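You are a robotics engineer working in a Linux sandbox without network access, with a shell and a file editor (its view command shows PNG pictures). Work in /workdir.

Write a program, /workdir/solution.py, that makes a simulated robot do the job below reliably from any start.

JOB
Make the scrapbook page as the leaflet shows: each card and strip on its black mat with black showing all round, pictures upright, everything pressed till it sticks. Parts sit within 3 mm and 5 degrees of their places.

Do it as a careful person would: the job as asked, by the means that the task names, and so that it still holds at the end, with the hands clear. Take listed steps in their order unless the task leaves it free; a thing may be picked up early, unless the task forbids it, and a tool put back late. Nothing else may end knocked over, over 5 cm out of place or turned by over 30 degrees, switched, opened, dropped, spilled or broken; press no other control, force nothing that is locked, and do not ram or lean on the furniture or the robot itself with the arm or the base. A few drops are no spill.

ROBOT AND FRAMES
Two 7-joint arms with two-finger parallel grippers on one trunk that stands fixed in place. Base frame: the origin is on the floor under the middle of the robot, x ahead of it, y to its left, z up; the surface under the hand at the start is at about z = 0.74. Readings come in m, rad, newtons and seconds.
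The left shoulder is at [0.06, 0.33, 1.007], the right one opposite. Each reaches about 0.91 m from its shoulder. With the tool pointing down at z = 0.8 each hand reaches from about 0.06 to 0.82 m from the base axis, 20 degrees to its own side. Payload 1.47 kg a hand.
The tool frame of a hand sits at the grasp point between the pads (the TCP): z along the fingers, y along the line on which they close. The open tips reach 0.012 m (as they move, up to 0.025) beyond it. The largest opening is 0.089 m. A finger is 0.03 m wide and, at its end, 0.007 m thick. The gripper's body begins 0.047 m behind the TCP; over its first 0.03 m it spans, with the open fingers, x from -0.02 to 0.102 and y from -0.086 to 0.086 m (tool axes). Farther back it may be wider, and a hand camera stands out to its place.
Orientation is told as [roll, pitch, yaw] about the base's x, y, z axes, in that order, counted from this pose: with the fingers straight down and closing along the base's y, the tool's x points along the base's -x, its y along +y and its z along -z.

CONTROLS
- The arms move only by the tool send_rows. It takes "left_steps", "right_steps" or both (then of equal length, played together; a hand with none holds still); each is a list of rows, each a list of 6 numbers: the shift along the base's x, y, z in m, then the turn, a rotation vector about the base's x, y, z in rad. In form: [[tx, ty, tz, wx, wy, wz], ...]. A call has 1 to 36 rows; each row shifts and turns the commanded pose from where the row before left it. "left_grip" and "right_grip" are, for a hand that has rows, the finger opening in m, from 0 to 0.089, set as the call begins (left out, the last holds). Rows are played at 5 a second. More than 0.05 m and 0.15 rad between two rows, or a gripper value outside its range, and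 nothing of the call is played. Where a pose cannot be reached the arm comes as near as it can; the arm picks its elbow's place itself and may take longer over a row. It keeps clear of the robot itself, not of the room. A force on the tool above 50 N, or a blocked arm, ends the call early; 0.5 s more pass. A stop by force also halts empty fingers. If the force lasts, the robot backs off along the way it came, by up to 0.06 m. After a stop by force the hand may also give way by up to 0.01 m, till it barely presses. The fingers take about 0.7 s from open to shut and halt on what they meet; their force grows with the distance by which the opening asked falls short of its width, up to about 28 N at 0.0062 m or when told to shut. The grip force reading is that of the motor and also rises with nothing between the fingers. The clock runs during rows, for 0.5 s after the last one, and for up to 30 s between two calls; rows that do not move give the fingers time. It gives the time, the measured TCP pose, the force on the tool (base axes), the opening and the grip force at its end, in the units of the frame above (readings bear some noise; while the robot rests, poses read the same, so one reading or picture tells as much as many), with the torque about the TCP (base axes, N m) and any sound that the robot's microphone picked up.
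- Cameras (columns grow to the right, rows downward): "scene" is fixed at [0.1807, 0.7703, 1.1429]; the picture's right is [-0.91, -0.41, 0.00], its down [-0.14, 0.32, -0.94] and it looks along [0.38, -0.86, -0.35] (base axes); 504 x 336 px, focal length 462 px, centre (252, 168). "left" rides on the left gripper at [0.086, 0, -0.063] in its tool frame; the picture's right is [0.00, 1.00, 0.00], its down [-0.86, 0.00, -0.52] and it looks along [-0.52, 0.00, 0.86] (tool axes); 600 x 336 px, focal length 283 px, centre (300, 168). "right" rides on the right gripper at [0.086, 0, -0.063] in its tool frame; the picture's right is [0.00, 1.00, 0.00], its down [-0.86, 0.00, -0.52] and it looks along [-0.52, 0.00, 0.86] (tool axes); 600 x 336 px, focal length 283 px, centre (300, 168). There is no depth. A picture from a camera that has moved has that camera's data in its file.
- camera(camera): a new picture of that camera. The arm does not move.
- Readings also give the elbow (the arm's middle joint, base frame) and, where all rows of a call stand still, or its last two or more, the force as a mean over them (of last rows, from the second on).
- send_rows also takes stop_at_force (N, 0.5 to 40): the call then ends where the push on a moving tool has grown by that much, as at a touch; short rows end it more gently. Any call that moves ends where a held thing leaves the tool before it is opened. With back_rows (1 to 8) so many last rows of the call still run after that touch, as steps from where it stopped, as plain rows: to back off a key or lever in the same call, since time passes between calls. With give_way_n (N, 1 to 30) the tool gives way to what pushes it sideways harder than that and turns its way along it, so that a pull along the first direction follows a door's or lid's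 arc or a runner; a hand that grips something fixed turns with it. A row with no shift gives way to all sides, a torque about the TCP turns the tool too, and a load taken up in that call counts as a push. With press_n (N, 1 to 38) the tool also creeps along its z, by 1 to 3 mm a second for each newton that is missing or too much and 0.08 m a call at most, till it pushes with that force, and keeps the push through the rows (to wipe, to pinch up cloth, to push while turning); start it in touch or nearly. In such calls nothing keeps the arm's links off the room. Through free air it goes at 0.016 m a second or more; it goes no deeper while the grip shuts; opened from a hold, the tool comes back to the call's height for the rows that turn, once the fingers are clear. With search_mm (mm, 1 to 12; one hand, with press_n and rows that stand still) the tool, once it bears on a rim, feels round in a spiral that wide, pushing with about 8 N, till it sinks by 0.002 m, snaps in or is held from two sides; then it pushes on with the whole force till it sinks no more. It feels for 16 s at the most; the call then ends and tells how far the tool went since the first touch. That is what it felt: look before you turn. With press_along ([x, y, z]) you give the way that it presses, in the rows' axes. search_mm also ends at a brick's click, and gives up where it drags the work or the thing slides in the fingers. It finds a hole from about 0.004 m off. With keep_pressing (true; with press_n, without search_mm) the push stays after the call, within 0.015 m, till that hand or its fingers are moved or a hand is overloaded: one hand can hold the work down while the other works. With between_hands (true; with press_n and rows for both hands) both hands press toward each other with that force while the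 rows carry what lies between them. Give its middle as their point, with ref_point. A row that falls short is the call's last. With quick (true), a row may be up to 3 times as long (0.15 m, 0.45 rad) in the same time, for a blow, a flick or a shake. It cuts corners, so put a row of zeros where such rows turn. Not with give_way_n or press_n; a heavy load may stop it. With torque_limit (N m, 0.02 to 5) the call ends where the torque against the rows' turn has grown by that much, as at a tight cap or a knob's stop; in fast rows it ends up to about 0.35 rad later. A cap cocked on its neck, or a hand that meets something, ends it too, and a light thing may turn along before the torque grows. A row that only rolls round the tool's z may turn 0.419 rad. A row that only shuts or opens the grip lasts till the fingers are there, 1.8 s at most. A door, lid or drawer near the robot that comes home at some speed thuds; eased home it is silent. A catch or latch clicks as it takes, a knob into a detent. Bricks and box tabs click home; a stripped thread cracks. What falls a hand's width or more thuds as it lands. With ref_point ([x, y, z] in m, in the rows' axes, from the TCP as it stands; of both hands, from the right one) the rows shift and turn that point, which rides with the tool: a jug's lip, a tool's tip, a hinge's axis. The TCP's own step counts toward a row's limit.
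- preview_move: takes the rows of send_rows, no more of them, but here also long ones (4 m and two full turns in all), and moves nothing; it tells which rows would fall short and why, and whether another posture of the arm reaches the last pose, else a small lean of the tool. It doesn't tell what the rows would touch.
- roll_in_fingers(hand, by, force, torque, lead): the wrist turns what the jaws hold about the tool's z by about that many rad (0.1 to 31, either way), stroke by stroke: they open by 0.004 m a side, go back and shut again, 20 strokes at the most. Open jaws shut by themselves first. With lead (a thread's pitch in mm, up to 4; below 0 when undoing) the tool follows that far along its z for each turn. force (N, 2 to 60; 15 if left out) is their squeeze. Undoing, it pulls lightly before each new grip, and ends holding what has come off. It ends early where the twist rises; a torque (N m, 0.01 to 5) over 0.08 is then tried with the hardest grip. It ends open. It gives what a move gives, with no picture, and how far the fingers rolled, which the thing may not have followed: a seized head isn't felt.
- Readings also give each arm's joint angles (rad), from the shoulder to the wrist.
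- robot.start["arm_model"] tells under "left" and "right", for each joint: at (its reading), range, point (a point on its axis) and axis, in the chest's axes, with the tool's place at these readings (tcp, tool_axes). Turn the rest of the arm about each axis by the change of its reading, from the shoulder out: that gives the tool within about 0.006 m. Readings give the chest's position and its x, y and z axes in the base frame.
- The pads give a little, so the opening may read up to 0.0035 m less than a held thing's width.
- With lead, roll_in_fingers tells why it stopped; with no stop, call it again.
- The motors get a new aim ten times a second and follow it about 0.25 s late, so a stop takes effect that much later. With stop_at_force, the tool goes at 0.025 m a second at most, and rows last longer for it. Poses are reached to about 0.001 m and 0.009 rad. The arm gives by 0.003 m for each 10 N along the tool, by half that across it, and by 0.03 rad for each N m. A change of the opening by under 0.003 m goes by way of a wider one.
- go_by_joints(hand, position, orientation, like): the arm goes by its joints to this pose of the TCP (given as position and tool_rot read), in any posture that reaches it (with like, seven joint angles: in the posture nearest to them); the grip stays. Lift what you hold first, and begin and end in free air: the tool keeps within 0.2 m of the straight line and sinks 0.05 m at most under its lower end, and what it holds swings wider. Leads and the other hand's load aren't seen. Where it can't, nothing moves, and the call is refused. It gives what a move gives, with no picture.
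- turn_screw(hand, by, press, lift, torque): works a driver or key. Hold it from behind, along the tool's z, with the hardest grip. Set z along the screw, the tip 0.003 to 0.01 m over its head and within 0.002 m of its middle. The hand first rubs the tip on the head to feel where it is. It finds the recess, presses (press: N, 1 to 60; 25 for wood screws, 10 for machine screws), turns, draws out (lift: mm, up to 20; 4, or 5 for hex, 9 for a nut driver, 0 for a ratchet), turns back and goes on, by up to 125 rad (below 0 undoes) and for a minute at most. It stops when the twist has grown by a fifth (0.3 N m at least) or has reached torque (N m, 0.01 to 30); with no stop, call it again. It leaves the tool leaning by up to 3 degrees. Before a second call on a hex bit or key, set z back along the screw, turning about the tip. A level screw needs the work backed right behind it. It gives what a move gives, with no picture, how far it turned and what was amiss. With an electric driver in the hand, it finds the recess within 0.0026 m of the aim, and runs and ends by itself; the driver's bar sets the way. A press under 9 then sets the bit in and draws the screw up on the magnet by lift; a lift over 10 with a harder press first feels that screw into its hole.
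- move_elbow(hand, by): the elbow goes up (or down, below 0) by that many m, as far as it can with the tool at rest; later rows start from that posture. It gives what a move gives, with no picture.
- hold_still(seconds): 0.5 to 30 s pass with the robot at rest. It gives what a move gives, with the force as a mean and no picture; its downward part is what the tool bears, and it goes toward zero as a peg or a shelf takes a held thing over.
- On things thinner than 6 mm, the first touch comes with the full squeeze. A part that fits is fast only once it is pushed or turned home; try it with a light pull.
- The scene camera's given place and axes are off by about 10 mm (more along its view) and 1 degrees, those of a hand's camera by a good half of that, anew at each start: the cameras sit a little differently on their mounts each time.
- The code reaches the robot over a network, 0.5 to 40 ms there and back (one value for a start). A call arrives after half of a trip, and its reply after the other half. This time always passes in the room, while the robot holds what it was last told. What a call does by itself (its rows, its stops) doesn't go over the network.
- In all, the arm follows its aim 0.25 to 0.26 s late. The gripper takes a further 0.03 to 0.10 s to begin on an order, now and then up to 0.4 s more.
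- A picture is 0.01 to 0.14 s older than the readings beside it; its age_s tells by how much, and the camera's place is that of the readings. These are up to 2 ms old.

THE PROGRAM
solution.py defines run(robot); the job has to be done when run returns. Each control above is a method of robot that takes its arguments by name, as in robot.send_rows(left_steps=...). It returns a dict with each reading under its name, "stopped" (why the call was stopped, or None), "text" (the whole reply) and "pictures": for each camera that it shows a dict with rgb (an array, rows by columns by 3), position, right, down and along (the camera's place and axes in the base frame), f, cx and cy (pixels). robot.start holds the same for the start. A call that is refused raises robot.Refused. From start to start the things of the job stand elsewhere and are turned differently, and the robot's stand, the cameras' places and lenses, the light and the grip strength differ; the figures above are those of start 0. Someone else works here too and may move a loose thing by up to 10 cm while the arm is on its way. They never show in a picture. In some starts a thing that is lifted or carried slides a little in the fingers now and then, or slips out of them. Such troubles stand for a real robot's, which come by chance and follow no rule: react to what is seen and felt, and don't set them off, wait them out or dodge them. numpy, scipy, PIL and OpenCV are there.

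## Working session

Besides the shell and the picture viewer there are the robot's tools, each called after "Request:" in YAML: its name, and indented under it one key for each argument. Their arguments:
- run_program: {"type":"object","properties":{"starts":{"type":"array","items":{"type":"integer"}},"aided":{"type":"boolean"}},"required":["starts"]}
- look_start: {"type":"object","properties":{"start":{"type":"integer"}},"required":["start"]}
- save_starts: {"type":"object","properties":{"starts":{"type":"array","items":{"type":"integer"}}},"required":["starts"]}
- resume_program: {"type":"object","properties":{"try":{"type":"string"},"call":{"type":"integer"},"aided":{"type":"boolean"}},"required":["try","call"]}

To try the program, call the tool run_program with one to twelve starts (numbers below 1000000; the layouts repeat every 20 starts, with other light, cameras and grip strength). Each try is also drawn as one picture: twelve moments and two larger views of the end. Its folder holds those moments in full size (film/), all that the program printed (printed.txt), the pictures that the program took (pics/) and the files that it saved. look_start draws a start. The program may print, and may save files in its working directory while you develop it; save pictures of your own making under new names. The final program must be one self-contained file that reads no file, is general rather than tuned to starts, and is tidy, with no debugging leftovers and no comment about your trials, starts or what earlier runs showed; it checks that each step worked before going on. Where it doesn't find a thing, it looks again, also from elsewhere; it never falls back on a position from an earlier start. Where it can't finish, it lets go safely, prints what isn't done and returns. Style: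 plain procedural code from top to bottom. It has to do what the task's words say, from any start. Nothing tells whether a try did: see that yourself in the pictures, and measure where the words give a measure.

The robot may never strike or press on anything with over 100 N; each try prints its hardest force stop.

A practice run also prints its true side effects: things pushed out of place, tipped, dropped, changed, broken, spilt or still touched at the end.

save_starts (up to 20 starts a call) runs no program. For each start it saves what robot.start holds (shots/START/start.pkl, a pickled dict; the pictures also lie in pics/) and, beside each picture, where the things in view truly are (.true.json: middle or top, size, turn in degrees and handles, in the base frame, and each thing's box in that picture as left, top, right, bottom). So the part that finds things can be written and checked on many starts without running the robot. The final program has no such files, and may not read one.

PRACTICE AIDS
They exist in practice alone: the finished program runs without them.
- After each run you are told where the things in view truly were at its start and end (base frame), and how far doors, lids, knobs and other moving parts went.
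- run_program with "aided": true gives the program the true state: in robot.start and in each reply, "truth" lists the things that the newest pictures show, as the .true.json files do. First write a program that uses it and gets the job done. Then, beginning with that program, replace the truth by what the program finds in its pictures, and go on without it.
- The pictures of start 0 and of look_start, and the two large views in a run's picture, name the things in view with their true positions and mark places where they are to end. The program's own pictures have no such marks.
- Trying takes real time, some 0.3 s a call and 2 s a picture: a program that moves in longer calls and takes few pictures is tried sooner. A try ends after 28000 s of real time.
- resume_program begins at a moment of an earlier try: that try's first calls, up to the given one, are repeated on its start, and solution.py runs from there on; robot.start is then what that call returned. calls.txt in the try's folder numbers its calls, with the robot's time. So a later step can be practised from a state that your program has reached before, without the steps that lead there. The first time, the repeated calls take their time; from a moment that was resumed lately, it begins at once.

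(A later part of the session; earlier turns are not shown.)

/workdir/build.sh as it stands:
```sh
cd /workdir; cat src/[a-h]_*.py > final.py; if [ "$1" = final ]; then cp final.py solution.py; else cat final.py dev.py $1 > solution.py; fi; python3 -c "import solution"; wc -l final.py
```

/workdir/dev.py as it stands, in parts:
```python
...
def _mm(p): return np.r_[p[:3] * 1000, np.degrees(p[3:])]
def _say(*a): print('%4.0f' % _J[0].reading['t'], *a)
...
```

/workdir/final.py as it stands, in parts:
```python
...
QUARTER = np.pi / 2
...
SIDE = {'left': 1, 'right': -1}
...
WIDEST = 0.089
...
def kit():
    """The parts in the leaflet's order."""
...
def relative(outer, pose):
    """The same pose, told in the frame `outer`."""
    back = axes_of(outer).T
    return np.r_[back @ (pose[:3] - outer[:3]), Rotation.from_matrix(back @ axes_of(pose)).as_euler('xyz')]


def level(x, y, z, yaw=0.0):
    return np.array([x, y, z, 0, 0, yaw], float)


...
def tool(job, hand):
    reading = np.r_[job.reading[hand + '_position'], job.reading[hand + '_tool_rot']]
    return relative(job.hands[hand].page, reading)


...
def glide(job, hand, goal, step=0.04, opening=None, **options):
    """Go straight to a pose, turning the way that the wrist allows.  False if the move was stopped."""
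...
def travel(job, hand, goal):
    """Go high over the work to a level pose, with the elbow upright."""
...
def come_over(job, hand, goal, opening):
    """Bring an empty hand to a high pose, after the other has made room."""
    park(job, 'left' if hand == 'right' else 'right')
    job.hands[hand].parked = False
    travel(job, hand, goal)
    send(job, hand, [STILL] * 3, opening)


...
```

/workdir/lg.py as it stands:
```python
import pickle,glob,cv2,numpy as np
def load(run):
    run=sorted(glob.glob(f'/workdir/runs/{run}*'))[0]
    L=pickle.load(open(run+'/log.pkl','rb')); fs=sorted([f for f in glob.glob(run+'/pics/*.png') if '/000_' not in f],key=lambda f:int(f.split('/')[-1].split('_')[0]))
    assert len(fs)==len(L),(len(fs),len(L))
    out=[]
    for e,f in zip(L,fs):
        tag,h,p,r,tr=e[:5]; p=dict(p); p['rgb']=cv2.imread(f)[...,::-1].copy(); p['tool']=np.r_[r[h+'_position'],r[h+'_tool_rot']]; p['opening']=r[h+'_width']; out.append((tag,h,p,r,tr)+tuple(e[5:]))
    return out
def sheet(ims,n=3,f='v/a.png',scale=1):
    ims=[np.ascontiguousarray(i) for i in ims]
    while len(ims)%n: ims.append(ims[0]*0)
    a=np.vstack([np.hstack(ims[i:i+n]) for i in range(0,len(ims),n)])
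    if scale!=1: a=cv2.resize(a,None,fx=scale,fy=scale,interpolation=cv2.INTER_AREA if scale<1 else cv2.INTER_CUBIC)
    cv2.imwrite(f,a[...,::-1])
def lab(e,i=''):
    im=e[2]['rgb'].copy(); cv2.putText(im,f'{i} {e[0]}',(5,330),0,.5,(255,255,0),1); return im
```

```bash
cd /workdir; cat src/h_job.py; cat dev.py; cat l2.py; cat xlib.py
```

```text
# ---------------------------------------------------------------- getting to know the scene

def photo(job, hand, picture=None):
    """A hand camera's picture, with the pose and opening of its fingers."""
    picture = picture or job.robot.camera(camera=hand)['pictures'][hand]
    return dict(picture, tool=np.r_[job.reading[hand + '_position'], job.reading[hand + '_tool_rot']],
                opening=job.reading[hand + '_width'])


def look(job, hand, track=False, masked=True):
    """A new view in the page's frame.  With `track` it first updates the page's pose; None if the page is not there."""
    arm = job.hands[hand]
    picture = photo(job, hand)
    view = make_view(picture, arm.mount)
    if track:
        page = track_page(view, arm.page, arm.mosaic)
        if page is None:
            return None
        arm.page = page
    if not masked:
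        view.clear[:] = 1
    view.origin, view.axes = (view.origin - arm.page[:3]) @ axes_of(arm.page), axes_of(arm.page).T @ view.axes
    return view


def find_page(job):
    """Find the page roughly: in the first pictures, or else from other places."""
    views = [make_view(photo(job, hand, job.reading['pictures'][hand]), np.zeros(7)) for hand in SIDE]
    page = spot_page(views, TABLE_Z + PAGE_OVER_TABLE)
    for hand, u in (('left', -0.05), ('right', -0.05), ('left', 0.05), ('right', 0.05)):
        if page is None:
            come_over(job, hand, level(u, 0, 0.3, SIDE[hand] * QUARTER), WIDEST)
            views.append(make_view(photo(job, hand), np.zeros(7)))
            page = spot_page(views, TABLE_Z + PAGE_OVER_TABLE)
    for arm in job.hands.values():
        arm.page = arm.page if page is None else page
    return page is not None


def learn_page(job, hand):
    """Calibrate a hand's camera on the bare page, whose height the finger tips feel."""
    arm, side = job.hands[hand], SIDE[hand]
    for higher in (0, 0.02, 0.04):
        pictures = []
        for u, v, z, turns in ((0, -0.04, 0.18, 1), (0.03, 0, 0.16, 2), (-0.01, 0.05, 0.15, 3), (-0.03, 0.03, 0.10, 1)):
            come_over(job, hand, level(u, side * v, z + higher, side * turns * QUARTER), WIDEST)
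            pictures.append(photo(job, hand))
        glide(job, hand, level(u, side * v, 0.06, side * QUARTER), opening=0)
        if not touch_down(job, hand, level(u, side * v, 0, side * QUARTER), 0.012):
            continue
        arm.page = compose(arm.page, level(0, 0, tool(job, hand)[2] - tip_depth(0) + TOUCH_SINK))
        rise(job, hand, 0.06)
        arm.mount, arm.page, good = calibrate(pictures, arm.page)
        if good:
            arm.mosaic = learn_mosaic([make_view(picture, arm.mount) for picture in pictures], arm.page)
            return True
    return False


def refind_page(job, hand):
    """Find the page again from high over it, in case the board has been moved."""
    arm = job.hands[hand]
    rise(job, hand, 0.11)
    for v, z in ((0, 0.18), (0.06, 0.26), (-0.06, 0.26)):
        glide(job, hand, level(-0.02, v, z, SIDE[hand] * QUARTER))
        view = make_view(photo(job, hand), arm.mount)
        page = spot_page([view], arm.page[2])
        if page is not None:
            page = track_page(view, register_page(view, page, np.array([0.02, 0.02, 0.001, 1e-5, 1e-5, 0.05])), arm.mosaic)
        if page is not None:
            moves = {name: relative(arm.page, other.page) for name, other in job.hands.items()}
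            for name, other in job.hands.items():
                other.page = compose(page, moves[name])
            return True
    return False


def vantage(job, spot, height, yaws):
    """A hand and a pose from which its camera has this spot in clear view, or None."""
    for back in (0, 0.05, 0.1):
        for yaw in yaws:
            for hand in sorted(SIDE, key=lambda hand: stretch(job, hand, level(*spot[:2], 0))[0]):
                pose = compose(level(spot[0] - back, spot[1], height, yaw), level(0.01, 0, 0))
                if reachable(job, hand, pose):
                    return hand, pose
    return None


def search(job, wanted):
    """Look for parts that are not accounted for: round the first one's last place, then all over the board."""
    spots = [wanted[0].pose[:2]] * 2 if wanted[0].pose is not None else []
    spots += [(0, v) for v in (0.28, -0.28, 0.28, -0.28, 0.1, -0.1, 0.45, -0.42)] + [(-0.17, v) for v in (0.25, 0, -0.25)]
    for number, spot in enumerate(spots):
        outward = QUARTER if spot[1] > 0 else -QUARTER
        repeats = sum(np.array_equal(spot, other) for other in spots[:number])
        choice = vantage(job, spot, 0.19, [outward, -outward, np.pi][repeats:])
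        if all(part.seen for part in wanted) or choice is None:
            continue
        come_over(job, *choice, WIDEST)
        view = look(job, choice[0])
        for part in wanted:
            if not part.seen:
                near = level(*spot, RISER_OVER_PAGE - 0.002, part.first_turn if part.pose is None else part.pose[5])
                taken = [other.pose for other in job.parts if other.seen and other.look == part.look]
                pose = locate(part, [view], near, 0.17, np.pi, (LYING, TILTED) if len(wanted) == 1 else (LYING,), taken=taken)
                if pose is not None:
                    part.pose, part.seen = pose, True
    return all(part.seen for part in wanted)


# ---------------------------------------------------------------- handling one part

def radius(part):
    return np.linalg.norm(part.outline, axis=1).max()


def backing(job, part):
    """The black mat or strip on which a part belongs, or None."""
    return next((other for other in job.parts if other.base < part.base and (other.place == part.place).all()), None)


def aim(job, part):
    """Where to lay a part: its place or, on a backing, halfway to where that really lies."""
    place, under = level(*part.place, part.base), backing(job, part)
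    if under is not None:
        place[:2], place[5] = (place[:2] + under.pose[:2]) / 2, wrap(under.pose[5], np.pi) / 2
    return place


def misplacement(job, part):
    """How far a part's worst corner lies from its place or from the middle of its backing."""
    corners = flat(box(*np.maximum(np.ptp(part.outline, axis=0), 0.05)))
    places, under = [level(*part.place, part.base)], backing(job, part)
    if under is not None:
        places.append(level(*under.pose[:2], part.base, wrap(under.pose[5], np.pi)))
    return max(np.linalg.norm((to_world(part.pose, corners) - to_world(place, corners)) * [1, 1, 0.5], axis=1).max()
               for place in places)


def over(pose, height):
    return level(pose[0], pose[1], height, pose[5])


def holding(job, plan):
    return abs(job.reading[plan.hand + '_width'] - plan.width) < 0.004


def pick(job, part, plan):
    """Measure a part from two heights and take it.  Gives its pose in the tool's frame, or None."""
    hand, opening = plan.hand, plan.width + 2 * FINGER_GAP
    come_over(job, hand, over(plan.tips, 0.12), WIDEST)
    views = [look(job, hand)]
    heights = height_map(job, part)
    glide(job, hand, over(plan.tips, max(heights.max(), part.pose[2] + 0.015) + 0.04))
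    views.append(look(job, hand))
    pose = locate(part, views, part.pose, 0.02, 0.2, (LYING, TILTED))
    if pose is None:
        part.seen = False
        return None
    moved, part.pose = np.abs(relative(part.pose, pose) / [0.008, 0.008, 0.005, 0.08, 0.08, 0.1]).max() > 1, pose
    if moved:
        return None
    grip = grip_at(part, pose, plan.hold, plan.width, plan.lean, heights)
    part.misses.append(plan.way)
    ready = behind(compose(grip.tips, level(0, 0, grip.bite + 0.004)), opening)
    glide(job, hand, ready + UP * 0.005, opening=opening)
    settle(job, hand, ready, radius(part) / 3)
    goal = behind(grip.tips, plan.width)
    glide(job, hand, compose(goal, level(0, 0, -0.003 * grip.grounded)), 0.001, stop_at_force=2)
    if relative(goal, tool(job, hand))[2] > 0.002:
        return None
    send(job, hand, [STILL] * 4, plan.width - SQUEEZE)
    held = relative(tool(job, hand), pose)
    held[1] = relative(plan.hold, np.zeros(6))[1]
    if holding(job, plan):
        rise(job, hand, carrying_height(part, held, heights))
    part.seen = False
    return held if holding(job, plan) else None


def carrying_height(part, held, heights):
    return heights.max() + 0.015 - min(to_world(held, flat(part.outline))[:, 2].min(), -tip_depth(0))


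def lay(job, part, plan, held):
    """Carry a held part over its goal, measure it there against the page and let it down.  False if it was lost."""
    hand, heights = plan.hand, height_map(job, part)

    def release_pose():
        pose = compose(plan.goal, relative(held, np.zeros(6)))
        tips = compose(pose, level(0, 0, -tip_depth(plan.width)))
        return pose + UP * (0.0007 + max(0, -headroom(heights, tips, plan.width)))
    for _ in range(3):
        above = release_pose()
        glide(job, hand, np.r_[above[:2], max(carrying_height(part, held, heights), above[2]), above[3:]])
        if holding(job, plan):
            glide(job, hand, above + UP * 0.004, 0.005, stop_at_force=3)
        if not holding(job, plan):
            break
        view = look(job, hand, track=True, masked=part.look == 'black')
        if view is None:
            refind_page(job, hand)
            continue
        here = tool(job, hand)
        pose = locate(part, [view], compose(here, held), 0.015, 0.25, (HELD,), 0.4)
        held = held if pose is None else relative(here, pose)
        settle(job, hand, release_pose() + UP * 0.003, radius(part))
        glide(job, hand, release_pose(), 0.001, stop_at_force=2)
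        settle(job, hand, release_pose(), radius(part))
        break
    part.pose = compose(tool(job, hand), held)
    arrived = holding(job, plan)
    if arrived:
        part.pose[2:5], part.misses = plan.goal[2:5], []
    return arrived


def let_go(job, hand):
    send(job, hand, [STILL] * 3, job.reading[hand + '_width'] + 2 * FINGER_GAP)
    rise(job, hand, 0.06)


def check(job, part, hand, stance):
    """Measure a part that should lie flat on the page."""
    part.seen = False
    for height in (0.085, 0.12):
        if not part.seen:
            glide(job, hand, over(stance, height), opening=WIDEST)
            view = look(job, hand, track=True)
            pose = view and locate(part, [view], part.pose, 0.015, 0.2, (PLACED,))
            if pose is not None:
                part.pose, part.seen = pose, True


def press(job, part):
    """Press a part down with the shut fingers, a strip in three places, and measure it again."""
    spots = [0, 0.07, -0.07] if radius(part) > 0.1 else [0]
    for hand in sorted(SIDE, key=lambda hand: job.hands[hand].parked):
        turns = sorted(QUARTER * np.array([1, -1]), key=lambda turn: abs(wrap(turn - tool(job, hand)[5])))
        for turn in turns + ([0, np.pi] if radius(part) < 0.1 else []):
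            tips = [compose(part.pose, level(0, v, part.thickness, turn)) * [1, 1, 1, 0, 0, 1] for v in spots]
            stance = compose(tips[0], level(-0.035 * (len(spots) > 1), 0, 0))
            if not all(reachable(job, hand, behind(pose, 0)) for pose in tips):
                continue
            if job.hands[hand].parked or abs(wrap(turn - tool(job, hand)[5])) > 0.5:
                come_over(job, hand, over(stance, 0.11), 0)
            pressed = True
            for spot in tips:
                glide(job, hand, behind(spot, 0) + UP * 0.02, opening=0)
                send(job, hand, [STILL] * 3)
                if touch_down(job, hand, spot, 0.004):
                    send(job, hand, [STILL] * 12, press_n=PRESS_FORCE, give_way_n=1)
                    pressed &= abs(job.reading[hand + '_ft_force'][2]) > 0.7 * PRESS_FORCE
                    send(job, hand, [STILL] * 6, press_n=3, give_way_n=1)
                else:
                    pressed = False
                rise(job, hand, spot[2] + 0.045)
            check(job, part, hand, stance)
            return pressed
    return False


def take_handiest_mat(job, part):
    """The small mats are alike: give this place the one that is easiest to bring."""
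    mats = [other for other in job.parts if other.name.endswith(' mat') and other.seen and not other.done]

    def cost(mat):
        plan = plan_move(job, mat, mat.pose, aim(job, part), height_map(job, mat))
        return np.inf if plan is None else plan.cost
    if any(mat is part for mat in mats):
        best = min(mats, key=cost)
        part.pose, best.pose = best.pose, part.pose


def mount_part(job, part):
    """Bring a part to its place and press it, however often it has to be found and laid again."""
    take_handiest_mat(job, part)
    for attempt in range(14):
        if not part.seen and not search(job, [part]):
            return False
        allowed = min(0.0018 + 0.0001 * attempt, 0.0024)
        if misplacement(job, part) < allowed:
            if press(job, part) and part.seen and misplacement(job, part) < allowed + 0.0004:
                return True
            continue
        plan = plan_carry(job, part, aim(job, part))
        if plan is None:
            return False
        held = pick(job, part, plan)
        arrived = held is not None and lay(job, part, plan, held)
        let_go(job, plan.hand)
        if arrived:
            check(job, part, plan.hand, tool(job, plan.hand))
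        if not part.seen:
            refind_page(job, plan.hand)
    return False


# ---------------------------------------------------------------- the job

def make_page(job):
    if not find_page(job) or not all(learn_page(job, hand) for hand in SIDE):
        return
    search(job, job.parts)
    job.risers = [to_world(over(part.pose, RISER_OVER_PAGE), flat(box(*np.ptp(part.outline, axis=0) * [0.45, 0.7])))
                  for part in job.parts if part.seen]
    for part in job.parts:
        part.done = mount_part(job, part)
        if not part.done:
            return


def run(robot):
    hands = {hand: SimpleNamespace(page=level(0.48, 0, TABLE_Z + PAGE_OVER_TABLE), mount=np.zeros(7), mosaic=None, parked=False)
             for hand in SIDE}
    job = SimpleNamespace(robot=robot, reading=robot.start, hands=hands, parts=kit(), risers=[])
    try:
        make_page(job)
    except robot.Refused as refusal:
        print('The robot refused a call:', refusal)
    for hand in sorted(SIDE, key=lambda hand: job.hands[hand].parked):
        park(job, hand)
    missing = [part.name for part in job.parts if not part.done]
    print('Not done: ' + ', '.join(missing) if missing else 'The page is finished.')

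# ---- development hooks
import sys as _sys, pickle as _pickle, traceback as _tb, time as _time
_G = globals(); _LOG = []; _J = [None]; _TR = [None]
np.set_printoptions(precision=1, suppress=True, linewidth=200)
def _mm(p): return np.r_[p[:3] * 1000, np.degrees(p[3:])]
def _say(*a): print('%4.0f' % _J[0].reading['t'], *a)
def _wrap(name, after, before=None):
    f = _G[name]
    def g(*a, **k):
        if before: before(*a, **k)
        r = f(*a, **k); after(r, *a, **k); return r
    _G[name] = g
def _truth(part, near):
    if not _TR[0]: return None
    pg = [t for t in _TR[0] if 'album' in t['name']]
    key = 'small black mat' if part.name.endswith(' mat') else part.name.split()[0]
    c = [t for t in _TR[0] if key in t['name']]
    if not pg or not c: return None
    P = level(*pg[0]['centre'][:2], .748, np.radians(pg[0]['yaw']) + QUARTER)
    ps = [(relative(P, level(*t['centre'][:2], t['centre'][2] - part.thickness / 2, np.radians(t['yaw']) + QUARTER)), t['tilt']) for t in c]
    p, tilt = min(ps, key=lambda p: np.linalg.norm(p[0][:2] - near[:2]))
    if part.name == 'star': p[:3] = to_world(p, np.array([-.0019, 0, 0]))
    return '%s%s' % (_mm(p)[[0, 1, 2, 5]], ' tilt %s' % tilt if tilt else '')
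def photo(job, hand, picture=None):
    _J[0] = job; new = picture is None
    if new:
        r = job.robot.camera(camera=hand); picture = r['pictures'][hand]; _TR[0] = r.get('truth')
    p = dict(picture, tool=np.r_[job.reading[hand + '_position'], job.reading[hand + '_tool_rot']], opening=job.reading[hand + '_width'])
    if new:
        arm = job.hands[hand]
        _LOG.append((_sys._getframe(1).f_code.co_name if _sys._getframe(1).f_code.co_name != 'look' else _sys._getframe(3).f_code.co_name, hand,
                     {k: v for k, v in p.items() if k != 'rgb'}, arm.mount, arm.page, _TR[0], job.reading['t']))
        _pickle.dump(_LOG, open('log2.pkl', 'wb'))
    return p
def _sent(r, job, hand, rows, opening=None, **k):
    if r and 'as was asked' not in r: _say('   STOP', r[:60], _mm(tool(job, hand)))
    if 'sound' in job.reading['text']: _say('   SOUND', [l for l in job.reading['text'].split('\n') if 'sound' in l])
    if k.get('press_n', 0) > 3: _say('   pressing', job.reading[hand + '_ft_force'])
_wrap('send', _sent)
_wrap('look', lambda r, job, hand, track=False, **k: r is None and _say('   PAGE NOT TRACKED #%d' % (len(_LOG) - 1)))
_wrap('locate', lambda r, part, views, near, *a, **k: _say('  #%d' % (len(_LOG) - 1), _LOG[-1][0], part.name, None if r is None else _mm(r), '|', _truth(part, near if r is None else r) or '') if r is not None or _LOG[-1][0] != 'search' else None)
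_wrap('plan_carry', lambda r, job, part, goal: _say(' plan', part.name, r and (r.hand, r.way, round(r.cost, 1), 'tips', _mm(r.tips), 'RELAY %s' % _mm(r.goal) if r.goal is not goal else '')))
_wrap('pick', lambda r, job, part, plan: _say(' picked' if r is not None else ' PICK FAILED', job.reading[plan.hand + '_width'], job.reading[plan.hand + '_finger_force'], None if r is None else _mm(r)))
_wrap('lay', lambda r, job, part, plan, held: _say(' laid' if r else ' LOST', _mm(part.pose)[[0, 1, 5]], 'tip z %.1f' % ((tool(job, plan.hand)[2] - tip_depth(plan.width)) * 1e3), job.reading[plan.hand + '_ft_force']))
_wrap('check', lambda r, job, part, *a: _say(' check', part.name, part.seen, 'off %.1f' % (misplacement(job, part) * 1e3)))
_wrap('learn_page', lambda r, job, hand: _say('learn', hand, r, job.hands[hand].mount * 1e3, _mm(job.hands[hand].page)))
_wrap('refind_page', lambda r, job, hand: _say(' refind', r, _mm(job.hands[hand].page)))
_wrap('mount_part', lambda r, job, part: _say('== done' if r else '== FAILED', part.name, _mm(relative(level(*part.place, part.base), part.pose)) if part.pose is not None else ''))
def _settled(r, job, hand, goal, lever):
    _say('   settle', r, job.robot_calls if hasattr(job, 'robot_calls') else '', _mm(relative(goal, tool(job, hand)))[[0, 1, 2, 5]])
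_wrap('settle', _settled)
_run = run
def run(robot):
    out = _sys.stdout; _sys.stdout = open('out.txt', 'w', buffering=1)
    try: _run(robot)
    except Exception: _tb.print_exc(file=_sys.stdout); _tb.print_exc(file=out)
    _sys.stdout = out; print(open('out.txt').read().strip().split('\n')[-1])
import pickle,glob,cv2,numpy as np,sys
from lg import sheet
from final import *
np.set_printoptions(precision=1,suppress=True,linewidth=170)
def mm(p): return None if p is None else np.r_[p[:3]*1000,np.degrees(p[3:])]
def load2(run):
    run=sorted(glob.glob(f'/workdir/runs/{run}*'))[0]
    L=pickle.load(open(run+'/log2.pkl','rb')); fs=sorted([f for f in glob.glob(run+'/pics/*.png') if '/000_' not in f],key=lambda f:int(f.split('/')[-1].split('_')[0]))
    assert len(fs)==len(L),(len(fs),len(L))
    return [SimpleNamespace(tag=e[0],hand=e[1],pic=dict(e[2],rgb=cv2.imread(f)[...,::-1].copy()),mount=e[3],page=e[4],truth=e[5],t=e[6]) for e,f in zip(L,fs)]
def pview(e,page=None):
    v=make_view(e.pic,e.mount); pg=e.page if page is None else page
    v.origin,v.axes=(v.origin-pg[:3])@axes_of(pg),axes_of(pg).T@v.axes; return v
def draw(v,part,p,im=None,col=(255,255,0)):
    im=v.rgb.copy() if im is None else im
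    cv2.polylines(im,[np.int32(project(v,to_world(p,flat(part.outline,part.thickness)))*16)],True,col,1,cv2.LINE_AA,4); return im
K={p.name.split()[0]:p for p in kit()}
if __name__=='__main__':
    L=load2(sys.argv[1]); ims=[]
    for i in map(int,sys.argv[2:]):
        im=np.clip(L[i].pic['rgb']*1.25,0,255).astype('u1'); cv2.putText(im,f'{i} {L[i].tag} {L[i].hand} {L[i].t:.0f}',(5,330),0,.6,(255,255,0),1); ims.append(im)
    sheet(ims,3,scale=.8 if len(ims)>3 else 1)

def _resume(robot, run, start):
    import glob
    L = _pickle.load(open(glob.glob('/workdir/runs/%s*' % run)[0] + '/log2.pkl', 'rb'))
    hands = {h: SimpleNamespace(page=[e[4] for e in L if e[1] == h][-1], mount=[e[3] for e in L if e[1] == h][-1], mosaic=None, parked=False) for h in SIDE}
    model = _pickle.load(open('/workdir/shots/%d/start.pkl' % start, 'rb'))['arm_model']
    class R:
        Refused = robot.Refused; start = {'arm_model': model}
        def __getattr__(s, n): return getattr(robot, n)
    job = SimpleNamespace(robot=R(), reading=robot.hold_still(seconds=.5), hands=hands, parts=kit(), risers=[]); _J[0] = job
    for h in SIDE: hands[h].parked = job.reading[h + '_position'][2] > 1.0
    return job
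def _tr(job, h, *keys):
    photo(job, h)
    _say('   truth', [(t['name'][:9], t['centre'], t['yaw'], t['tilt']) for t in _TR[0] if any(k in t['name'] for k in keys)])
def _F(job, h): return np.array(job.reading[h + '_ft_force'])
def _pull(job, h, n=14, d=.0005):
    out = []
    for k in range(n):
        send(job, h, [UP * d, STILL, STILL]); out.append('%.1f:%.1f' % (tool(job, h)[2] * 1e3, _F(job, h)[2]))
    _say('   pull', *out)
```

View /workdir/start0/pics/000_scene.png

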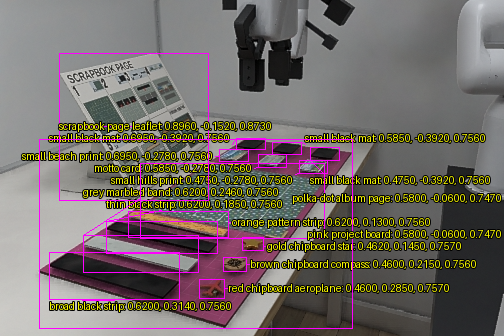

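```bash
cd /workdir; ls runs; ls runs/018*; cat runs/018*/out.txt | cut -c1-170 | head -150; cat x1.py
```

```text
002_start18
003_start18
004_start13
005_start15
005_start4
005_start9
006_start12
007_start12
008_start12
009_start12
010_start12
011_start12
012_start12
013_start12
014_start12
015_start12
016_start12
017_start0
017_start1
017_start15
017_start3
017_start7
017_start8
018_start7
019_start7
020_start7
calls.txt
film
film.png
log2.pkl
out.txt
pics
printed.txt
solution.py
  26 learn left True [-5.1 -0.4  7.4  2.5 -3.1  6.8 -1.7] [579.6  89.9 748.    0.   -0.   -0.2]
  61 learn right True [-1.3  5.2 -3.8  0.   3.6  7.4 -0.3] [579.8  91.1 747.8   0.    0.    0. ]
  75   #8 search broad black strip [ 39.  373.9   5.   -0.   -0.   89.8] | [ 40. 374.   6.  90.]
  75   #8 search thin black strip [ 38.8 244.8   5.9   0.    0.   90. ] | [ 40. 245.   6.  90.]
  75   #8 search grey band [ 38.8 305.8   6.8   0.   -0.   90. ] | [ 40. 306.   6.  90.]
  75   #8 search aeroplane [-121.8  345.4    4.5    0.    -0.    -0.3] | [-120.   345.     6.5    0. ]
  75   #8 search compass [-122.   275.3    5.4   -0.    -0.     0.3] | [-120.  275.    6.    0.]
  75   #8 search star [-121.8  205.     4.5   -0.     0.     1.5] | [-119.9  205.     6.5    0. ]
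 102   #9 search left mat [   4.5 -332.8    3.5   -0.     0.    -0. ] | [   5. -332.    6.    0.]
 102   #9 search middle mat [-106.  -332.6    3.7    0.1    0.1    0. ] | [-105. -332.    6.    0.]
 102   #9 search right mat [ 115.6 -333.     3.1    0.     0.    -0.1] | [ 115. -332.    6.    0.]
 102   #9 search beach print [ 113.9 -217.8    7.4    0.    -0.     0.2] | [ 115. -218.    6.    0.]
 102   #9 search motto card [   4.4 -217.5    7.9   -0.    -0.     0. ] | [   5. -218.    6.    0.]
 102   #9 search hills print [-105.2 -217.7    7.5   -0.     0.     0. ] | [-105. -218.    6.    0.]
 118   #10 search orange strip [ 39.1 189.8   6.    0.    0.   89.9] | [ 40. 190.   6.  90.]
 118  plan left mat ('left', (0, False), np.float64(13.1), 'tips', array([-106. , -332.6,    1.2,    0. ,    0. ,   90. ]), '')
 128   #12 pick left mat [-103.9 -332.6    6.1    0.2   -0.     0. ] | [-105. -332.    6.    0.]
 133    settle True  [ 0.1 -0.1  0.3  0.3]
 138  picked 0.058 27.7 [  0.3   0.  -18.4   0.4   0.3 -89.8]
 144   #13 lay left mat [ 8.5 90.9 10.8  1.3 -0.4 -1.2] | [ 8. 94. 10.  0.]
 148    settle True  [-0.3 -0.3  0.1 -0.1]
 153    settle True  [ 0.4  0.3 -0.3 -0. ]
 153  laid [ 9.8 94.3 -0. ] tip z 1.1 [0.6, -0.1, 0.3]
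 156   #14 check left mat [ 8.8 98.1 -0.4 -0.  -0.   1.2] | [ 9. 98.  0.  1.]
 156  check left mat True off 5.2
 156  plan left mat ('left', (0, False), np.float64(11.7), 'tips', array([ 8.8, 98.1, -0. ,  0. ,  0. , 91.2]), '')
 164   #16 pick left mat [ 8.5 99.2 -1.  -0.1  0.1  1.1] | [ 9. 98.  0.  1.]
 168    settle True  [-0.1 -0.2  0.1  0. ]
 173  picked 0.058 27.9 [ -0.5   0.  -22.5  -0.1   0.1 -90. ]
 175   #17 lay left mat [ 9.  93.3  4.8  0.2 -0.1 -0. ] | [ 9. 94.  6.  0.]
 177    settle True  [ 0.5 -0.1  0.3 -0. ]
 178    settle True  [-0.4 -0.3  0.4 -0. ]
 178  laid [10.3 93.7 -0. ] tip z 1.2 [-0.2, 0.2, -0.5]
 182   #18 check left mat [10.6 94.1 -0.3 -0.1 -0.  -0.2] | [11. 94.  0.  0.]
 182  check left mat True off 0.8
 192    pressing [-0.9, 1.9, 15.2]
 196   #19 check left mat [10.6 94.2 -0.6 -0.1 -0.1 -0.2] | [11. 94.  0.  0.]
 196  check left mat True off 0.9
 196 == done left mat [ 0.6  0.2 -0.6 -0.1 -0.1 -0.2]
 196  plan middle mat ('right', (6, False), np.float64(12.5), 'tips', array([   4.5, -332.8,    1. ,    0. ,    0. ,  -90. ]), '')
 206   #21 pick middle mat [   5.2 -331.8    6.5    0.1   -0.     0. ] | [   5. -332.    6.    0.]
 211    settle True  [-0.2  0.1  0.4 -0.1]
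 216  picked 0.0581 27.6 [  0.5   0.  -18.5  -0.1  -0.2  90.1]
 220   #22 lay middle mat [10.6 -1.4  5.9  0.1 -0.4  0.1] | [11. -1.  7.  0.]
 224    settle True  [ 0.4 -0.3 -0.5  0.1]
 225    settle True  [-0.1 -0.4 -0.6 -0.2]
 225  laid [ 9.6  0.1 -0.2] tip z 0.6 [-0.1, 0.3, 0.2]
 229   #23 check middle mat [10.3 -0.2 -0.5  0.1  0.  -0.1] | [10.  0.  0.  0.]
 229  check middle mat True off 0.5
 238    pressing [-0.2, -0.4, 15.4]
 242   #24 check middle mat [10.4 -0.3 -0.8  0.1  0.1 -0.3] | [10.  0.  0.  0.]
 242  check middle mat True off 0.9
 242 == done middle mat [ 0.4 -0.3 -0.8  0.1  0.1 -0.3]
 242  plan right mat ('right', (6, False), np.float64(12.1), 'tips', array([ 115.6, -333. ,    0.6,    0. ,    0. ,  -90.1]), '')
 249   #26 pick right mat [ 116.3 -332.5    7.3    0.1   -0.    -0.1] | [ 115. -332.    6.    0.]
 254    settle True  [-0.  -0.3 -0.7  0.1]
 259  picked 0.0579 27.3 [  0.5   0.  -19.3   0.2  -0.   89.9]
 263   #27 lay right mat [ 11.1 -95.2   4.8   0.2  -0.3   0. ] | [ 11. -95.   5.   0.]
 268    settle True  [ 0.3  0.4  0.1 -0. ]
 270    settle True  [ 0.1  0.5 -0.1 -0. ]
 270  laid [ 10.4 -94.1  -0. ] tip z 0.9 [-0.9, -0.7, -0.3]
 274   #28 check right mat [ 10.6 -93.5  -0.5   0.1   0.    0.2] | [ 10. -93.   0.   0.]
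 274  check right mat True off 1.1
 284    pressing [-0.6, 0.4, 14.7]
 288   #29 check right mat [ 10.7 -93.6  -0.8   0.1   0.    0.2] | [ 11. -93.   0.   0.]
 288  check right mat True off 1.1
 288 == done right mat [ 0.7  0.4 -0.8  0.1  0.   0.2]
 288  plan broad black strip ('left', (4, False), np.float64(11.7), 'tips', array([  4. , 374. ,   2.4,   0. ,   0. ,  -0.2]), '')
 300   #31 pick broad black strip [ 39.4 374.    6.4   0.2   0.   90.1] | [ 40. 374.   6.  90.]
 307    settle True  [-0.4  0.4  0.4  0.4]
 312  picked 0.042 27.1 [ 35.7  -0.  -22.9   0.2   0.   90.1]
 318   #32 lay broad black strip [-69.8  -0.    6.2   0.    0.6  -0.4] | [-71.   1.   7.   0.]
 323    settle True  [ 0.6  1.1 -0.1  0. ]
 329    settle True  [ 0.2 -0.4  0.7  0. ]
 329  laid [-70.4  -0.2   0. ] tip z 1.8 [-0.2, 0.2, 0.0]
 332   #33 check broad black strip [-71.1   0.6  -0.6   0.    0.    0.2] | [-71.   1.   0.   0.]
 332  check broad black strip True off 1.6
 343    pressing [-0.4, 0.5, 15.4]
 356    pressing [-1.5, 0.7, 14.8]
 367    pressing [-0.1, 0.7, 14.8]
 371   #34 check broad black strip [-71.1   0.5  -0.8   0.    0.    0.2] | [-71.   1.   0.   0.]
 371  check broad black strip True off 1.6
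 371 == done broad black strip [-1.1  0.5 -0.8  0.   0.   0.2]
 371  plan thin black strip ('left', (0, False), np.float64(12.6), 'tips', array([  73.8,  244.8,    3.4,    0. ,    0. , -180. ]), '')
 379   #36 pick thin black strip None | [ 40. 245.   6.  90.]
 379  PICK FAILED 0.089 0.1 None
 386  refind True [580.1  90.1 747.4   0.   -0.   -0.6]
 390   #38 search thin black strip [ 36.7 245.2   6.   -0.    0.   90.3] | [ 40. 245.   6.  90.]
 390  plan thin black strip ('left', (0, False), np.float64(12.6), 'tips', array([  71.7,  245.4,    3.5,    0. ,    0. , -179.7]), '')
 397   #40 pick thin black strip [ 36.6 245.    7.5  -0.5   0.   90.4] | [ 40. 245.   6.  90.]
 401    settle True  [-0.4  0.3 -0.6 -0. ]
 406  picked 0.03 27.3 [ 34.9   0.  -23.2  -0.3  -0.2 -90. ]
 411   #41 lay thin black strip [83.7 -1.8  4.7  0.1 -0.3 -0.1] | [84. -1.  5.  0.] tilt 1
 416    settle True  [ 0.7 -0.6 -0.2 -0. ]
 419    settle True  [ 0.3  0.2 -0.2 -0. ]
 419  laid [85.7  0.2 -0. ] tip z 0.8 [-0.5, 0.6, -0.3]
 423   #42 check thin black strip [86.1  1.6 -0.3 -0.  -0.  -0.4] | [86.  1.  0.  0.]
 423  check thin black strip True off 1.9
 433    pressing [-1.0, 0.6, 16.0]
 444    pressing [-1.7, 0.5, 16.2]
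 458    pressing [0.3, 0.1, 14.5]
 462   #43 check thin black strip [86.   1.7 -0.3 -0.  -0.  -0.4] | [86.  1.  0.  0.]
 462  check thin black strip True off 2.0
 462 == done thin black strip [ 0.   1.7 -0.3 -0.  -0.  -0.4]
 462  plan beach print ('right', (6, False), np.float64(9.3), 'tips', array([ 113.9, -217.8,    4.8,    0. ,    0. ,  -89.8]), 'RELAY [-70.   60.    3.3   0.    0.    0. 
 473   #45 pick beach print None | [ 115. -218.    6.    0.]
 473  PICK FAILED 0.0887 0.0 None
 479  refind True [580.6  90.6 747.8  -0.    0.   -0.1]
 486   #47 search beach print [ 114.6 -216.7    8.5    0.     0.     0.1] | [ 115. -218.    6.    0.]
 486  plan beach print ('right', (6, False), np.float64(9.3), 'tips', array([ 114.6, -216.7,    6. ,    0. ,    0. ,  -89.9]), 'RELAY [-70.   60.    3.3   0.    0.    0. 
 492   #49 pick beach print [ 114.9 -216.1    9.7    0.2   -0.     0. ] | [ 115. -218.    6.    0.]
 495    settle True  [ 0.1  0.2 -0.1  0.1]
 500  picked 0.0511 27.4 [  0.1   0.  -18.7   0.1  -0.1  90.2]
 505   #50 lay beach print [-71.6  59.7   7.1  -0.6  -0.3   0.1] | [-70.  58.   6.   0.] tilt 1
 508    settle True  [-0.1  0.3  0.   0.1]
 511    settle False  [ 1.8 -0.   0.9 -0.4]
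 511  laid [-70.   58.2  -0.4] tip z 3.7 [-0.4, -0.3, 1.1]
 515   #51 check beach print [-69.2  57.3   4.   -0.1   0.   -0.5] | [-69.  58.   4.  -1.]
 515  check beach print True off 88.2
 515  plan beach print ('left', (0, False), np.float64(10.1), 'tips', array([-69.2,  57.3,   1.5,   0. ,   0. ,  89.5]), '')
 524   #53 pick beach print [-68.5  57.6   5.8   0.1  -0.1  -0.8] | [-69.  58.   4.  -1.]
 528    settle True  [ 0.2  0.3  0.4 -0.1]
 534  picked 0.0506 27.3 [  0.4   0.  -20.5   0.2  -0.2 -90.2]
 536   #54 lay beach print [ 9.  92.7  8.9  0.3 -0.   0.1] | [10. 92.  9.  0.]
 542    settle True  [ 0.4  1.  -0.7  0.1]
 544    settle False  [-0.9  0.   1.9  0.2]
 544  laid [10.3 93.3  0.1] tip z 6.4 [0.1, -0.4, 1.2]
 548   #55 check beach print [10.6 94.8  6.   0.1 -0.   0. ] | [11. 94.  8.  0.]
 548  check beach print True off 1.5
 557    pressing [-0.3, 1.7, 14.9]
 561   #56 check beach print [10.9 94.   7.2  0.1  0.   0. ] | [11. 94.  8.  0.]
 561  check beach print True off 1.8
 561 == done beach print [0.9 0.  3.2 0.1 0.  0. ]
 561  plan motto card ('right', (6, False), np.float64(10.9), 'tips', array([   4.4, -217.5,    5.4,    0. ,    0. ,  -90. ]), '')
 571   #58 pick motto card None | [   6. -217.    6.    0.]
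 571  PICK FAILED 0.0887 0.1 None
 576  refind True [578.   91.6 747.5  -0.    0.    0.2]
 583   #60 search motto card [   6.1 -218.4    7.8    0.    -0.    -0.2] | [   6. -217.    6.    0.]
 583  plan motto card ('right', (6, False), np.float64(10.9), 'tips', array([   6.1, -218.4,    5.3,    0. ,    0. ,  -90.2]), '')
 586   #62 pick motto card [   7.1 -218.2    6.8    0.    -0.    -0.1] | [   6. -217.    6.    0.]
 592    settle True  [ 0.1  0.2 -0.5  0. ]
 597  picked 0.0508 27.4 [ -0.2   0.  -21.4   0.1  -0.   90. ]
 600   #63 lay motto card [ 8.6  1.1  8.4 -0.3  0.   0. ] | [9. 1. 8. 0.]
 606    settle True  [-0.4 -1.  -0.   0.3]
 608    settle False  [-1.3 -0.   2.6  0.2]
 608  laid [10.2  1.   0.1] tip z 6.7 [-0.3, -0.3, 0.6]
 612   #64 check motto card [10.3 -0.1  5.8 -0.1  0.  -0.1] | [11.  1.  8.  0.]
 612  check motto card True off 1.0
 622    pressing [-0.1, 0.5, 14.5]
 626   #65 check motto card [10.2  0.5  7.1 -0.2  0.  -0. ] | [11.  1.  8.  0.]
exec(open('/workdir/xlib.py').read())
def _run(robot):
    job = _resume(robot, '018', 7); h = 'left'
    _tr(job, h, 'beach', 'broad'); _say(_mm(tool(job, h)), _F(job, h), job.reading[h+'_width']); z0 = tool(job, h)
    _pull(job, h, 24, .0007); _tr(job, h, 'beach', 'broad'); rise(job, h, .04); _tr(job, h, 'beach', 'broad')
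```

```bash
cd /workdir; cat > x1.py <<'EOF'
def _run(robot):
    hands = {hand: SimpleNamespace(page=level(0.58, 0.09, .748), mount=np.zeros(7), mosaic=None, parked=False) for hand in SIDE}
    job = SimpleNamespace(robot=robot, reading=robot.start, hands=hands, parts=kit(), risers=[]); _J[0] = job
    h = 'left'
    def series(tag):
        t0 = tool(job, h); _say(tag, 'after move', _mm(t0))
        first = None
        for k in range(3):
            job.reading = r = robot.camera(camera=h); p = r['pictures'][h]
            g = np.float32(cv2.cvtColor(p['rgb'], cv2.COLOR_RGB2GRAY))[20:180, 150:450]
            first = g if first is None else first
            print('   t %.2f' % r['t'], 'age', p.get('age_s'), np.round(_mm(relative(t0, tool(job, h))), 2).tolist(), 'img shift', np.round(cv2.phaseCorrelate(first, g)[0], 2).tolist())
            job.reading = robot.hold_still(seconds=.5)
            print('   t %.2f' % job.reading['t'], np.round(_mm(relative(t0, tool(job, h))), 2).tolist())
    come_over(job, h, level(0, 0, .12, QUARTER), WIDEST); series('come_over')
    glide(job, h, level(0, 0, .05, QUARTER)); series('glide down')
    glide(job, h, level(0, 0.15, .08, 0.5)); series('glide side')
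    glide(job, h, level(0, 0.15, .05, 0.5), 0.005, stop_at_force=3); series('slow down')
    travel(job, h, level(0, 0., .15, np.pi)); series('travel')
    print(list(job.reading.keys()))
EOF
sh build.sh x1.py
```

```text
1003 final.py
```

Request:
run_program:
  starts: [7]
  aided: true

```text
start 7: the program ran to its end; ended at 6 s after 4 calls; force stops 0; side effects: none; picture: runs/021_start7/film.png
truly, at the start (base frame, m): thin black strip middle [0.62, 0.335, 0.756], turned 0.0 degrees; orange pattern strip middle [0.62, 0.28, 0.756], turned 0.0 degrees; small black mat middle [0.695, -0.242, 0.756], turned -90.0 degrees; small beach print middle [0.695, -0.128, 0.756], turned -90.0 degrees; small black mat middle [0.585, -0.242, 0.756], turned -90.0 degrees; motto card middle [0.585, -0.128, 0.756], turned -90.0 degrees; small black mat middle [0.475, -0.242, 0.756], turned -90.0 degrees; small hills print middle [0.475, -0.128, 0.756], turned -90.0 degrees; broad black strip middle [0.62, 0.464, 0.756], turned 0.0 degrees; grey marbled band middle [0.62, 0.396, 0.756], turned 0.0 degrees; gold chipboard star middle [0.462, 0.295, 0.757], turned -90.0 degrees; brown chipboard compass middle [0.46, 0.365, 0.756], turned -90.0 degrees; red chipboard aeroplane middle [0.46, 0.435, 0.757], turned -90.0 degrees; polka-dot album page middle [0.58, 0.09, 0.747], turned -90.0 degrees; pink project board middle [0.58, 0.09, 0.747], turned -90.0 degrees
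truly, at the end (base frame, m): thin black strip middle [0.62, 0.335, 0.756], turned 0.0 degrees; orange pattern strip middle [0.62, 0.28, 0.756], turned 0.0 degrees; small black mat middle [0.695, -0.242, 0.756], turned -90.0 degrees; small black mat middle [0.585, -0.242, 0.756], turned -90.0 degrees; small black mat middle [0.475, -0.242, 0.756], turned -90.0 degrees; small hills print middle [0.475, -0.128, 0.756], turned -90.0 degrees; broad black strip middle [0.62, 0.464, 0.756], turned 0.0 degrees; grey marbled band middle [0.62, 0.396, 0.756], turned 0.0 degrees; gold chipboard star middle [0.462, 0.295, 0.757], turned -90.0 degrees; brown chipboard compass middle [0.46, 0.365, 0.756], turned -90.0 degrees; red chipboard aeroplane middle [0.46, 0.435, 0.757], turned -90.0 degrees; polka-dot album page middle [0.58, 0.09, 0.747], turned -90.0 degrees; pink project board middle [0.58, 0.09, 0.747], turned -90.0 degrees; scrapbook page leaflet middle [0.882, 0.201, 0.873], turned -91.0 degrees
Traceback (most recent call last):
  File "solution.py", line 1059, in run
    try: _run(robot)
         ~~~~^^^^^^^
  File "solution.py", line 1076, in _run
    come_over(job, h, level(0, 0, .12, QUARTER), WIDEST); series('come_over')
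                                                          ~~~~~~^^^^^^^^^^^^^
  File "solution.py", line 1073, in series
    print('   t %.2f' % r['t'], 'age', p.get('age_s'), np.round(_mm(relative(t0, tool(job, h))), 2).tolist(), 'img shift', np.round(cv2.phaseCorrelate(first, g)[0], 2).tolist())
                        ~^^^^^
KeyError: 't'
KeyError: 't'
```

```bash
cd /workdir; cat $(ls -d runs/* | tail -1)/out.txt
```

```text
   6 come_over after move [ -0.4  -0.1 120.2  -0.1   0.   89.8]
Traceback (most recent call last):
  File "solution.py", line 1059, in run
    try: _run(robot)
         ~~~~^^^^^^^
  File "solution.py", line 1076, in _run
    come_over(job, h, level(0, 0, .12, QUARTER), WIDEST); series('come_over')
                                                          ~~~~~~^^^^^^^^^^^^^
  File "solution.py", line 1073, in series
    print('   t %.2f' % r['t'], 'age', p.get('age_s'), np.round(_mm(relative(t0, tool(job, h))), 2).tolist(), 'img shift', np.round(cv2.phaseCorrelate(first, g)[0], 2).tolist())
                        ~^^^^^
KeyError: 't'
```

```bash
cd /workdir; sed -i "s/job.reading = r = robot.camera(camera=h); p = r\['pictures'\]\[h\]/r = robot.camera(camera=h); p = r['pictures'][h]/; s/'   t %.2f' % r\['t'\], 'age', p.get('age_s'), np.round(_mm(relative(t0, tool(job, h))), 2).tolist(),/'   age', p.get('age_s'), np.round(np.array(p['position'])*1000,2).tolist(),/" x1.py; echo "    print(r.keys(), p.keys(), r['text'])" >> x1.py; sh build.sh x1.py
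```

```text
1003 final.py
```

Request:
run_program:
  starts: [7]
  aided: true

```text
start 7: the program ran to its end; ended at 32 s after 38 calls; force stops 0; side effects: none; picture: runs/022_start7/film.png
truly, at the start (base frame, m): thin black strip middle [0.62, 0.335, 0.756], turned 0.0 degrees; orange pattern strip middle [0.62, 0.28, 0.756], turned 0.0 degrees; small black mat middle [0.695, -0.242, 0.756], turned -90.0 degrees; small beach print middle [0.695, -0.128, 0.756], turned -90.0 degrees; small black mat middle [0.585, -0.242, 0.756], turned -90.0 degrees; motto card middle [0.585, -0.128, 0.756], turned -90.0 degrees; small black mat middle [0.475, -0.242, 0.756], turned -90.0 degrees; small hills print middle [0.475, -0.128, 0.756], turned -90.0 degrees; broad black strip middle [0.62, 0.464, 0.756], turned 0.0 degrees; grey marbled band middle [0.62, 0.396, 0.756], turned 0.0 degrees; gold chipboard star middle [0.462, 0.295, 0.757], turned -90.0 degrees; brown chipboard compass middle [0.46, 0.365, 0.756], turned -90.0 degrees; red chipboard aeroplane middle [0.46, 0.435, 0.757], turned -90.0 degrees; polka-dot album page middle [0.58, 0.09, 0.747], turned -90.0 degrees; pink project board middle [0.58, 0.09, 0.747], turned -90.0 degrees
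truly, at the end (base frame, m): thin black strip middle [0.62, 0.335, 0.756], turned 0.0 degrees; orange pattern strip middle [0.62, 0.28, 0.756], turned 0.0 degrees; small black mat middle [0.695, -0.242, 0.756], turned -90.0 degrees; small beach print middle [0.695, -0.128, 0.756], turned -90.0 degrees; small black mat middle [0.585, -0.242, 0.756], turned -90.0 degrees; motto card middle [0.585, -0.128, 0.756], turned -90.0 degrees; small black mat middle [0.475, -0.242, 0.756], turned -90.0 degrees; small hills print middle [0.475, -0.128, 0.756], turned -90.0 degrees; broad black strip middle [0.62, 0.464, 0.756], turned 0.0 degrees; grey marbled band middle [0.62, 0.396, 0.756], turned 0.0 degrees; gold chipboard star middle [0.462, 0.295, 0.757], turned -90.0 degrees; brown chipboard compass middle [0.46, 0.365, 0.756], turned -90.0 degrees; red chipboard aeroplane middle [0.46, 0.435, 0.757], turned -90.0 degrees; polka-dot album page middle [0.58, 0.09, 0.747], turned -90.0 degrees; pink project board middle [0.58, 0.09, 0.747], turned -90.0 degrees; scrapbook page leaflet middle [0.882, 0.201, 0.873], turned -91.0 degrees
Traceback (most recent call last):
  File "solution.py", line 1059, in run
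    try: _run(robot)
         ~~~~^^^^^^^
  File "solution.py", line 1082, in _run
    print(r.keys(), p.keys(), r['text'])
          ^
NameError: name 'r' is not defined
NameError: name 'r' is not defined
```

```bash
cd /workdir; cat $(ls -d runs/* | tail -1)/out.txt
```

```text
   6 come_over after move [ -0.1   0.2 119.9   0.1   0.3  90. ]
   age 0.133 [579.4, 3.5, 931.3] img shift [0.0, 0.0]
   t 6.70 [0.0, -0.0, -0.1, 0.0, 0.0, 0.0]
   age 0.118 [579.4, 3.5, 931.2] img shift [-0.07, 0.04]
   t 7.80 [0.0, -0.0, -0.1, 0.0, 0.0, 0.0]
   age 0.112 [579.4, 3.5, 931.2] img shift [-0.03, 0.03]
   t 8.80 [-0.1, -0.0, -0.1, 0.0, 0.0, 0.0]
  10 glide down after move [-2.3 -0.9 50.7 -0.1 -0.2 90.1]
   age 0.138 [577.1, 1.8, 861.3] img shift [-0.0, -0.0]
   t 10.80 [0.1, 0.4, -0.3, -0.0, 0.0, -0.11]
   age 0.133 [576.6, 2.0, 861.2] img shift [1.26, 0.56]
   t 11.90 [0.1, 0.4, -0.3, -0.0, 0.0, -0.11]
   age 0.115 [576.7, 2.0, 861.2] img shift [1.31, 0.62]
   t 13.00 [0.1, 0.4, -0.3, -0.0, 0.0, -0.11]
  15 glide side after move [  2.6 151.1  80.4  -0.2   0.   28.6]
   age 0.119 [506.6, 199.6, 891.4] img shift [0.0, 0.0]
   t 16.40 [0.36, 0.03, -0.1, 0.06, -0.0, 0.23]
   age 0.137 [507.1, 199.3, 891.2] img shift [-0.59, -0.66]
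   t 17.40 [0.27, 0.08, -0.1, 0.06, -0.0, 0.23]
   age 0.109 [507.0, 199.3, 891.2] img shift [-0.59, -0.62]
   t 18.50 [0.27, 0.08, -0.1, 0.06, -0.0, 0.23]
  20 slow down after move [  0.  149.1  50.6   0.2   0.   28.5]
   age 0.123 [503.8, 197.4, 861.4] img shift [0.0, -0.0]
   t 21.50 [-0.09, 0.05, -0.1, -0.11, -0.0, -0.0]
   age 0.117 [503.7, 197.4, 861.2] img shift [0.21, -0.17]
   t 22.60 [-0.09, 0.05, -0.1, -0.11, -0.0, -0.0]
   age 0.112 [503.7, 197.4, 861.2] img shift [0.26, -0.19]
   t 23.60 [-0.09, 0.05, -0.1, -0.11, -0.0, -0.0]
  29 travel after move [   0.9   -0.2  150.1    0.     0.1 -179.9]
   age 0.128 [666.3, 89.8, 961.1] img shift [0.0, 0.0]
   t 30.20 [0.3, -0.0, -0.1, 0.11, 0.0, -0.0]
   age 0.133 [666.1, 89.7, 961.0] img shift [-0.21, -0.35]
   t 31.20 [0.3, -0.0, -0.1, 0.11, 0.0, -0.0]
   age 0.127 [666.1, 89.7, 961.0] img shift [-0.19, -0.3]
   t 32.30 [0.3, -0.0, -0.1, 0.11, 0.0, -0.0]
['stopped', 'text', 't', 'left_position', 'left_tool_rot', 'left_ft_force', 'left_mean force', 'left_wrist_torque', 'left_width', 'left_finger_force', 'left_joint angles', 'left_elbow', 'right_position', 'right_tool_rot', 'right_ft_force', 'right_mean force', 'right_wrist_torque', 'right_width', 'right_finger_force', 'right_joint angles', 'right_elbow', 'chest position', 'chest axes', 'truth', 'pictures']
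Traceback (most recent call last):
  File "solution.py", line 1059, in run
    try: _run(robot)
         ~~~~^^^^^^^
  File "solution.py", line 1082, in _run
    print(r.keys(), p.keys(), r['text'])
          ^
NameError: name 'r' is not defined
```

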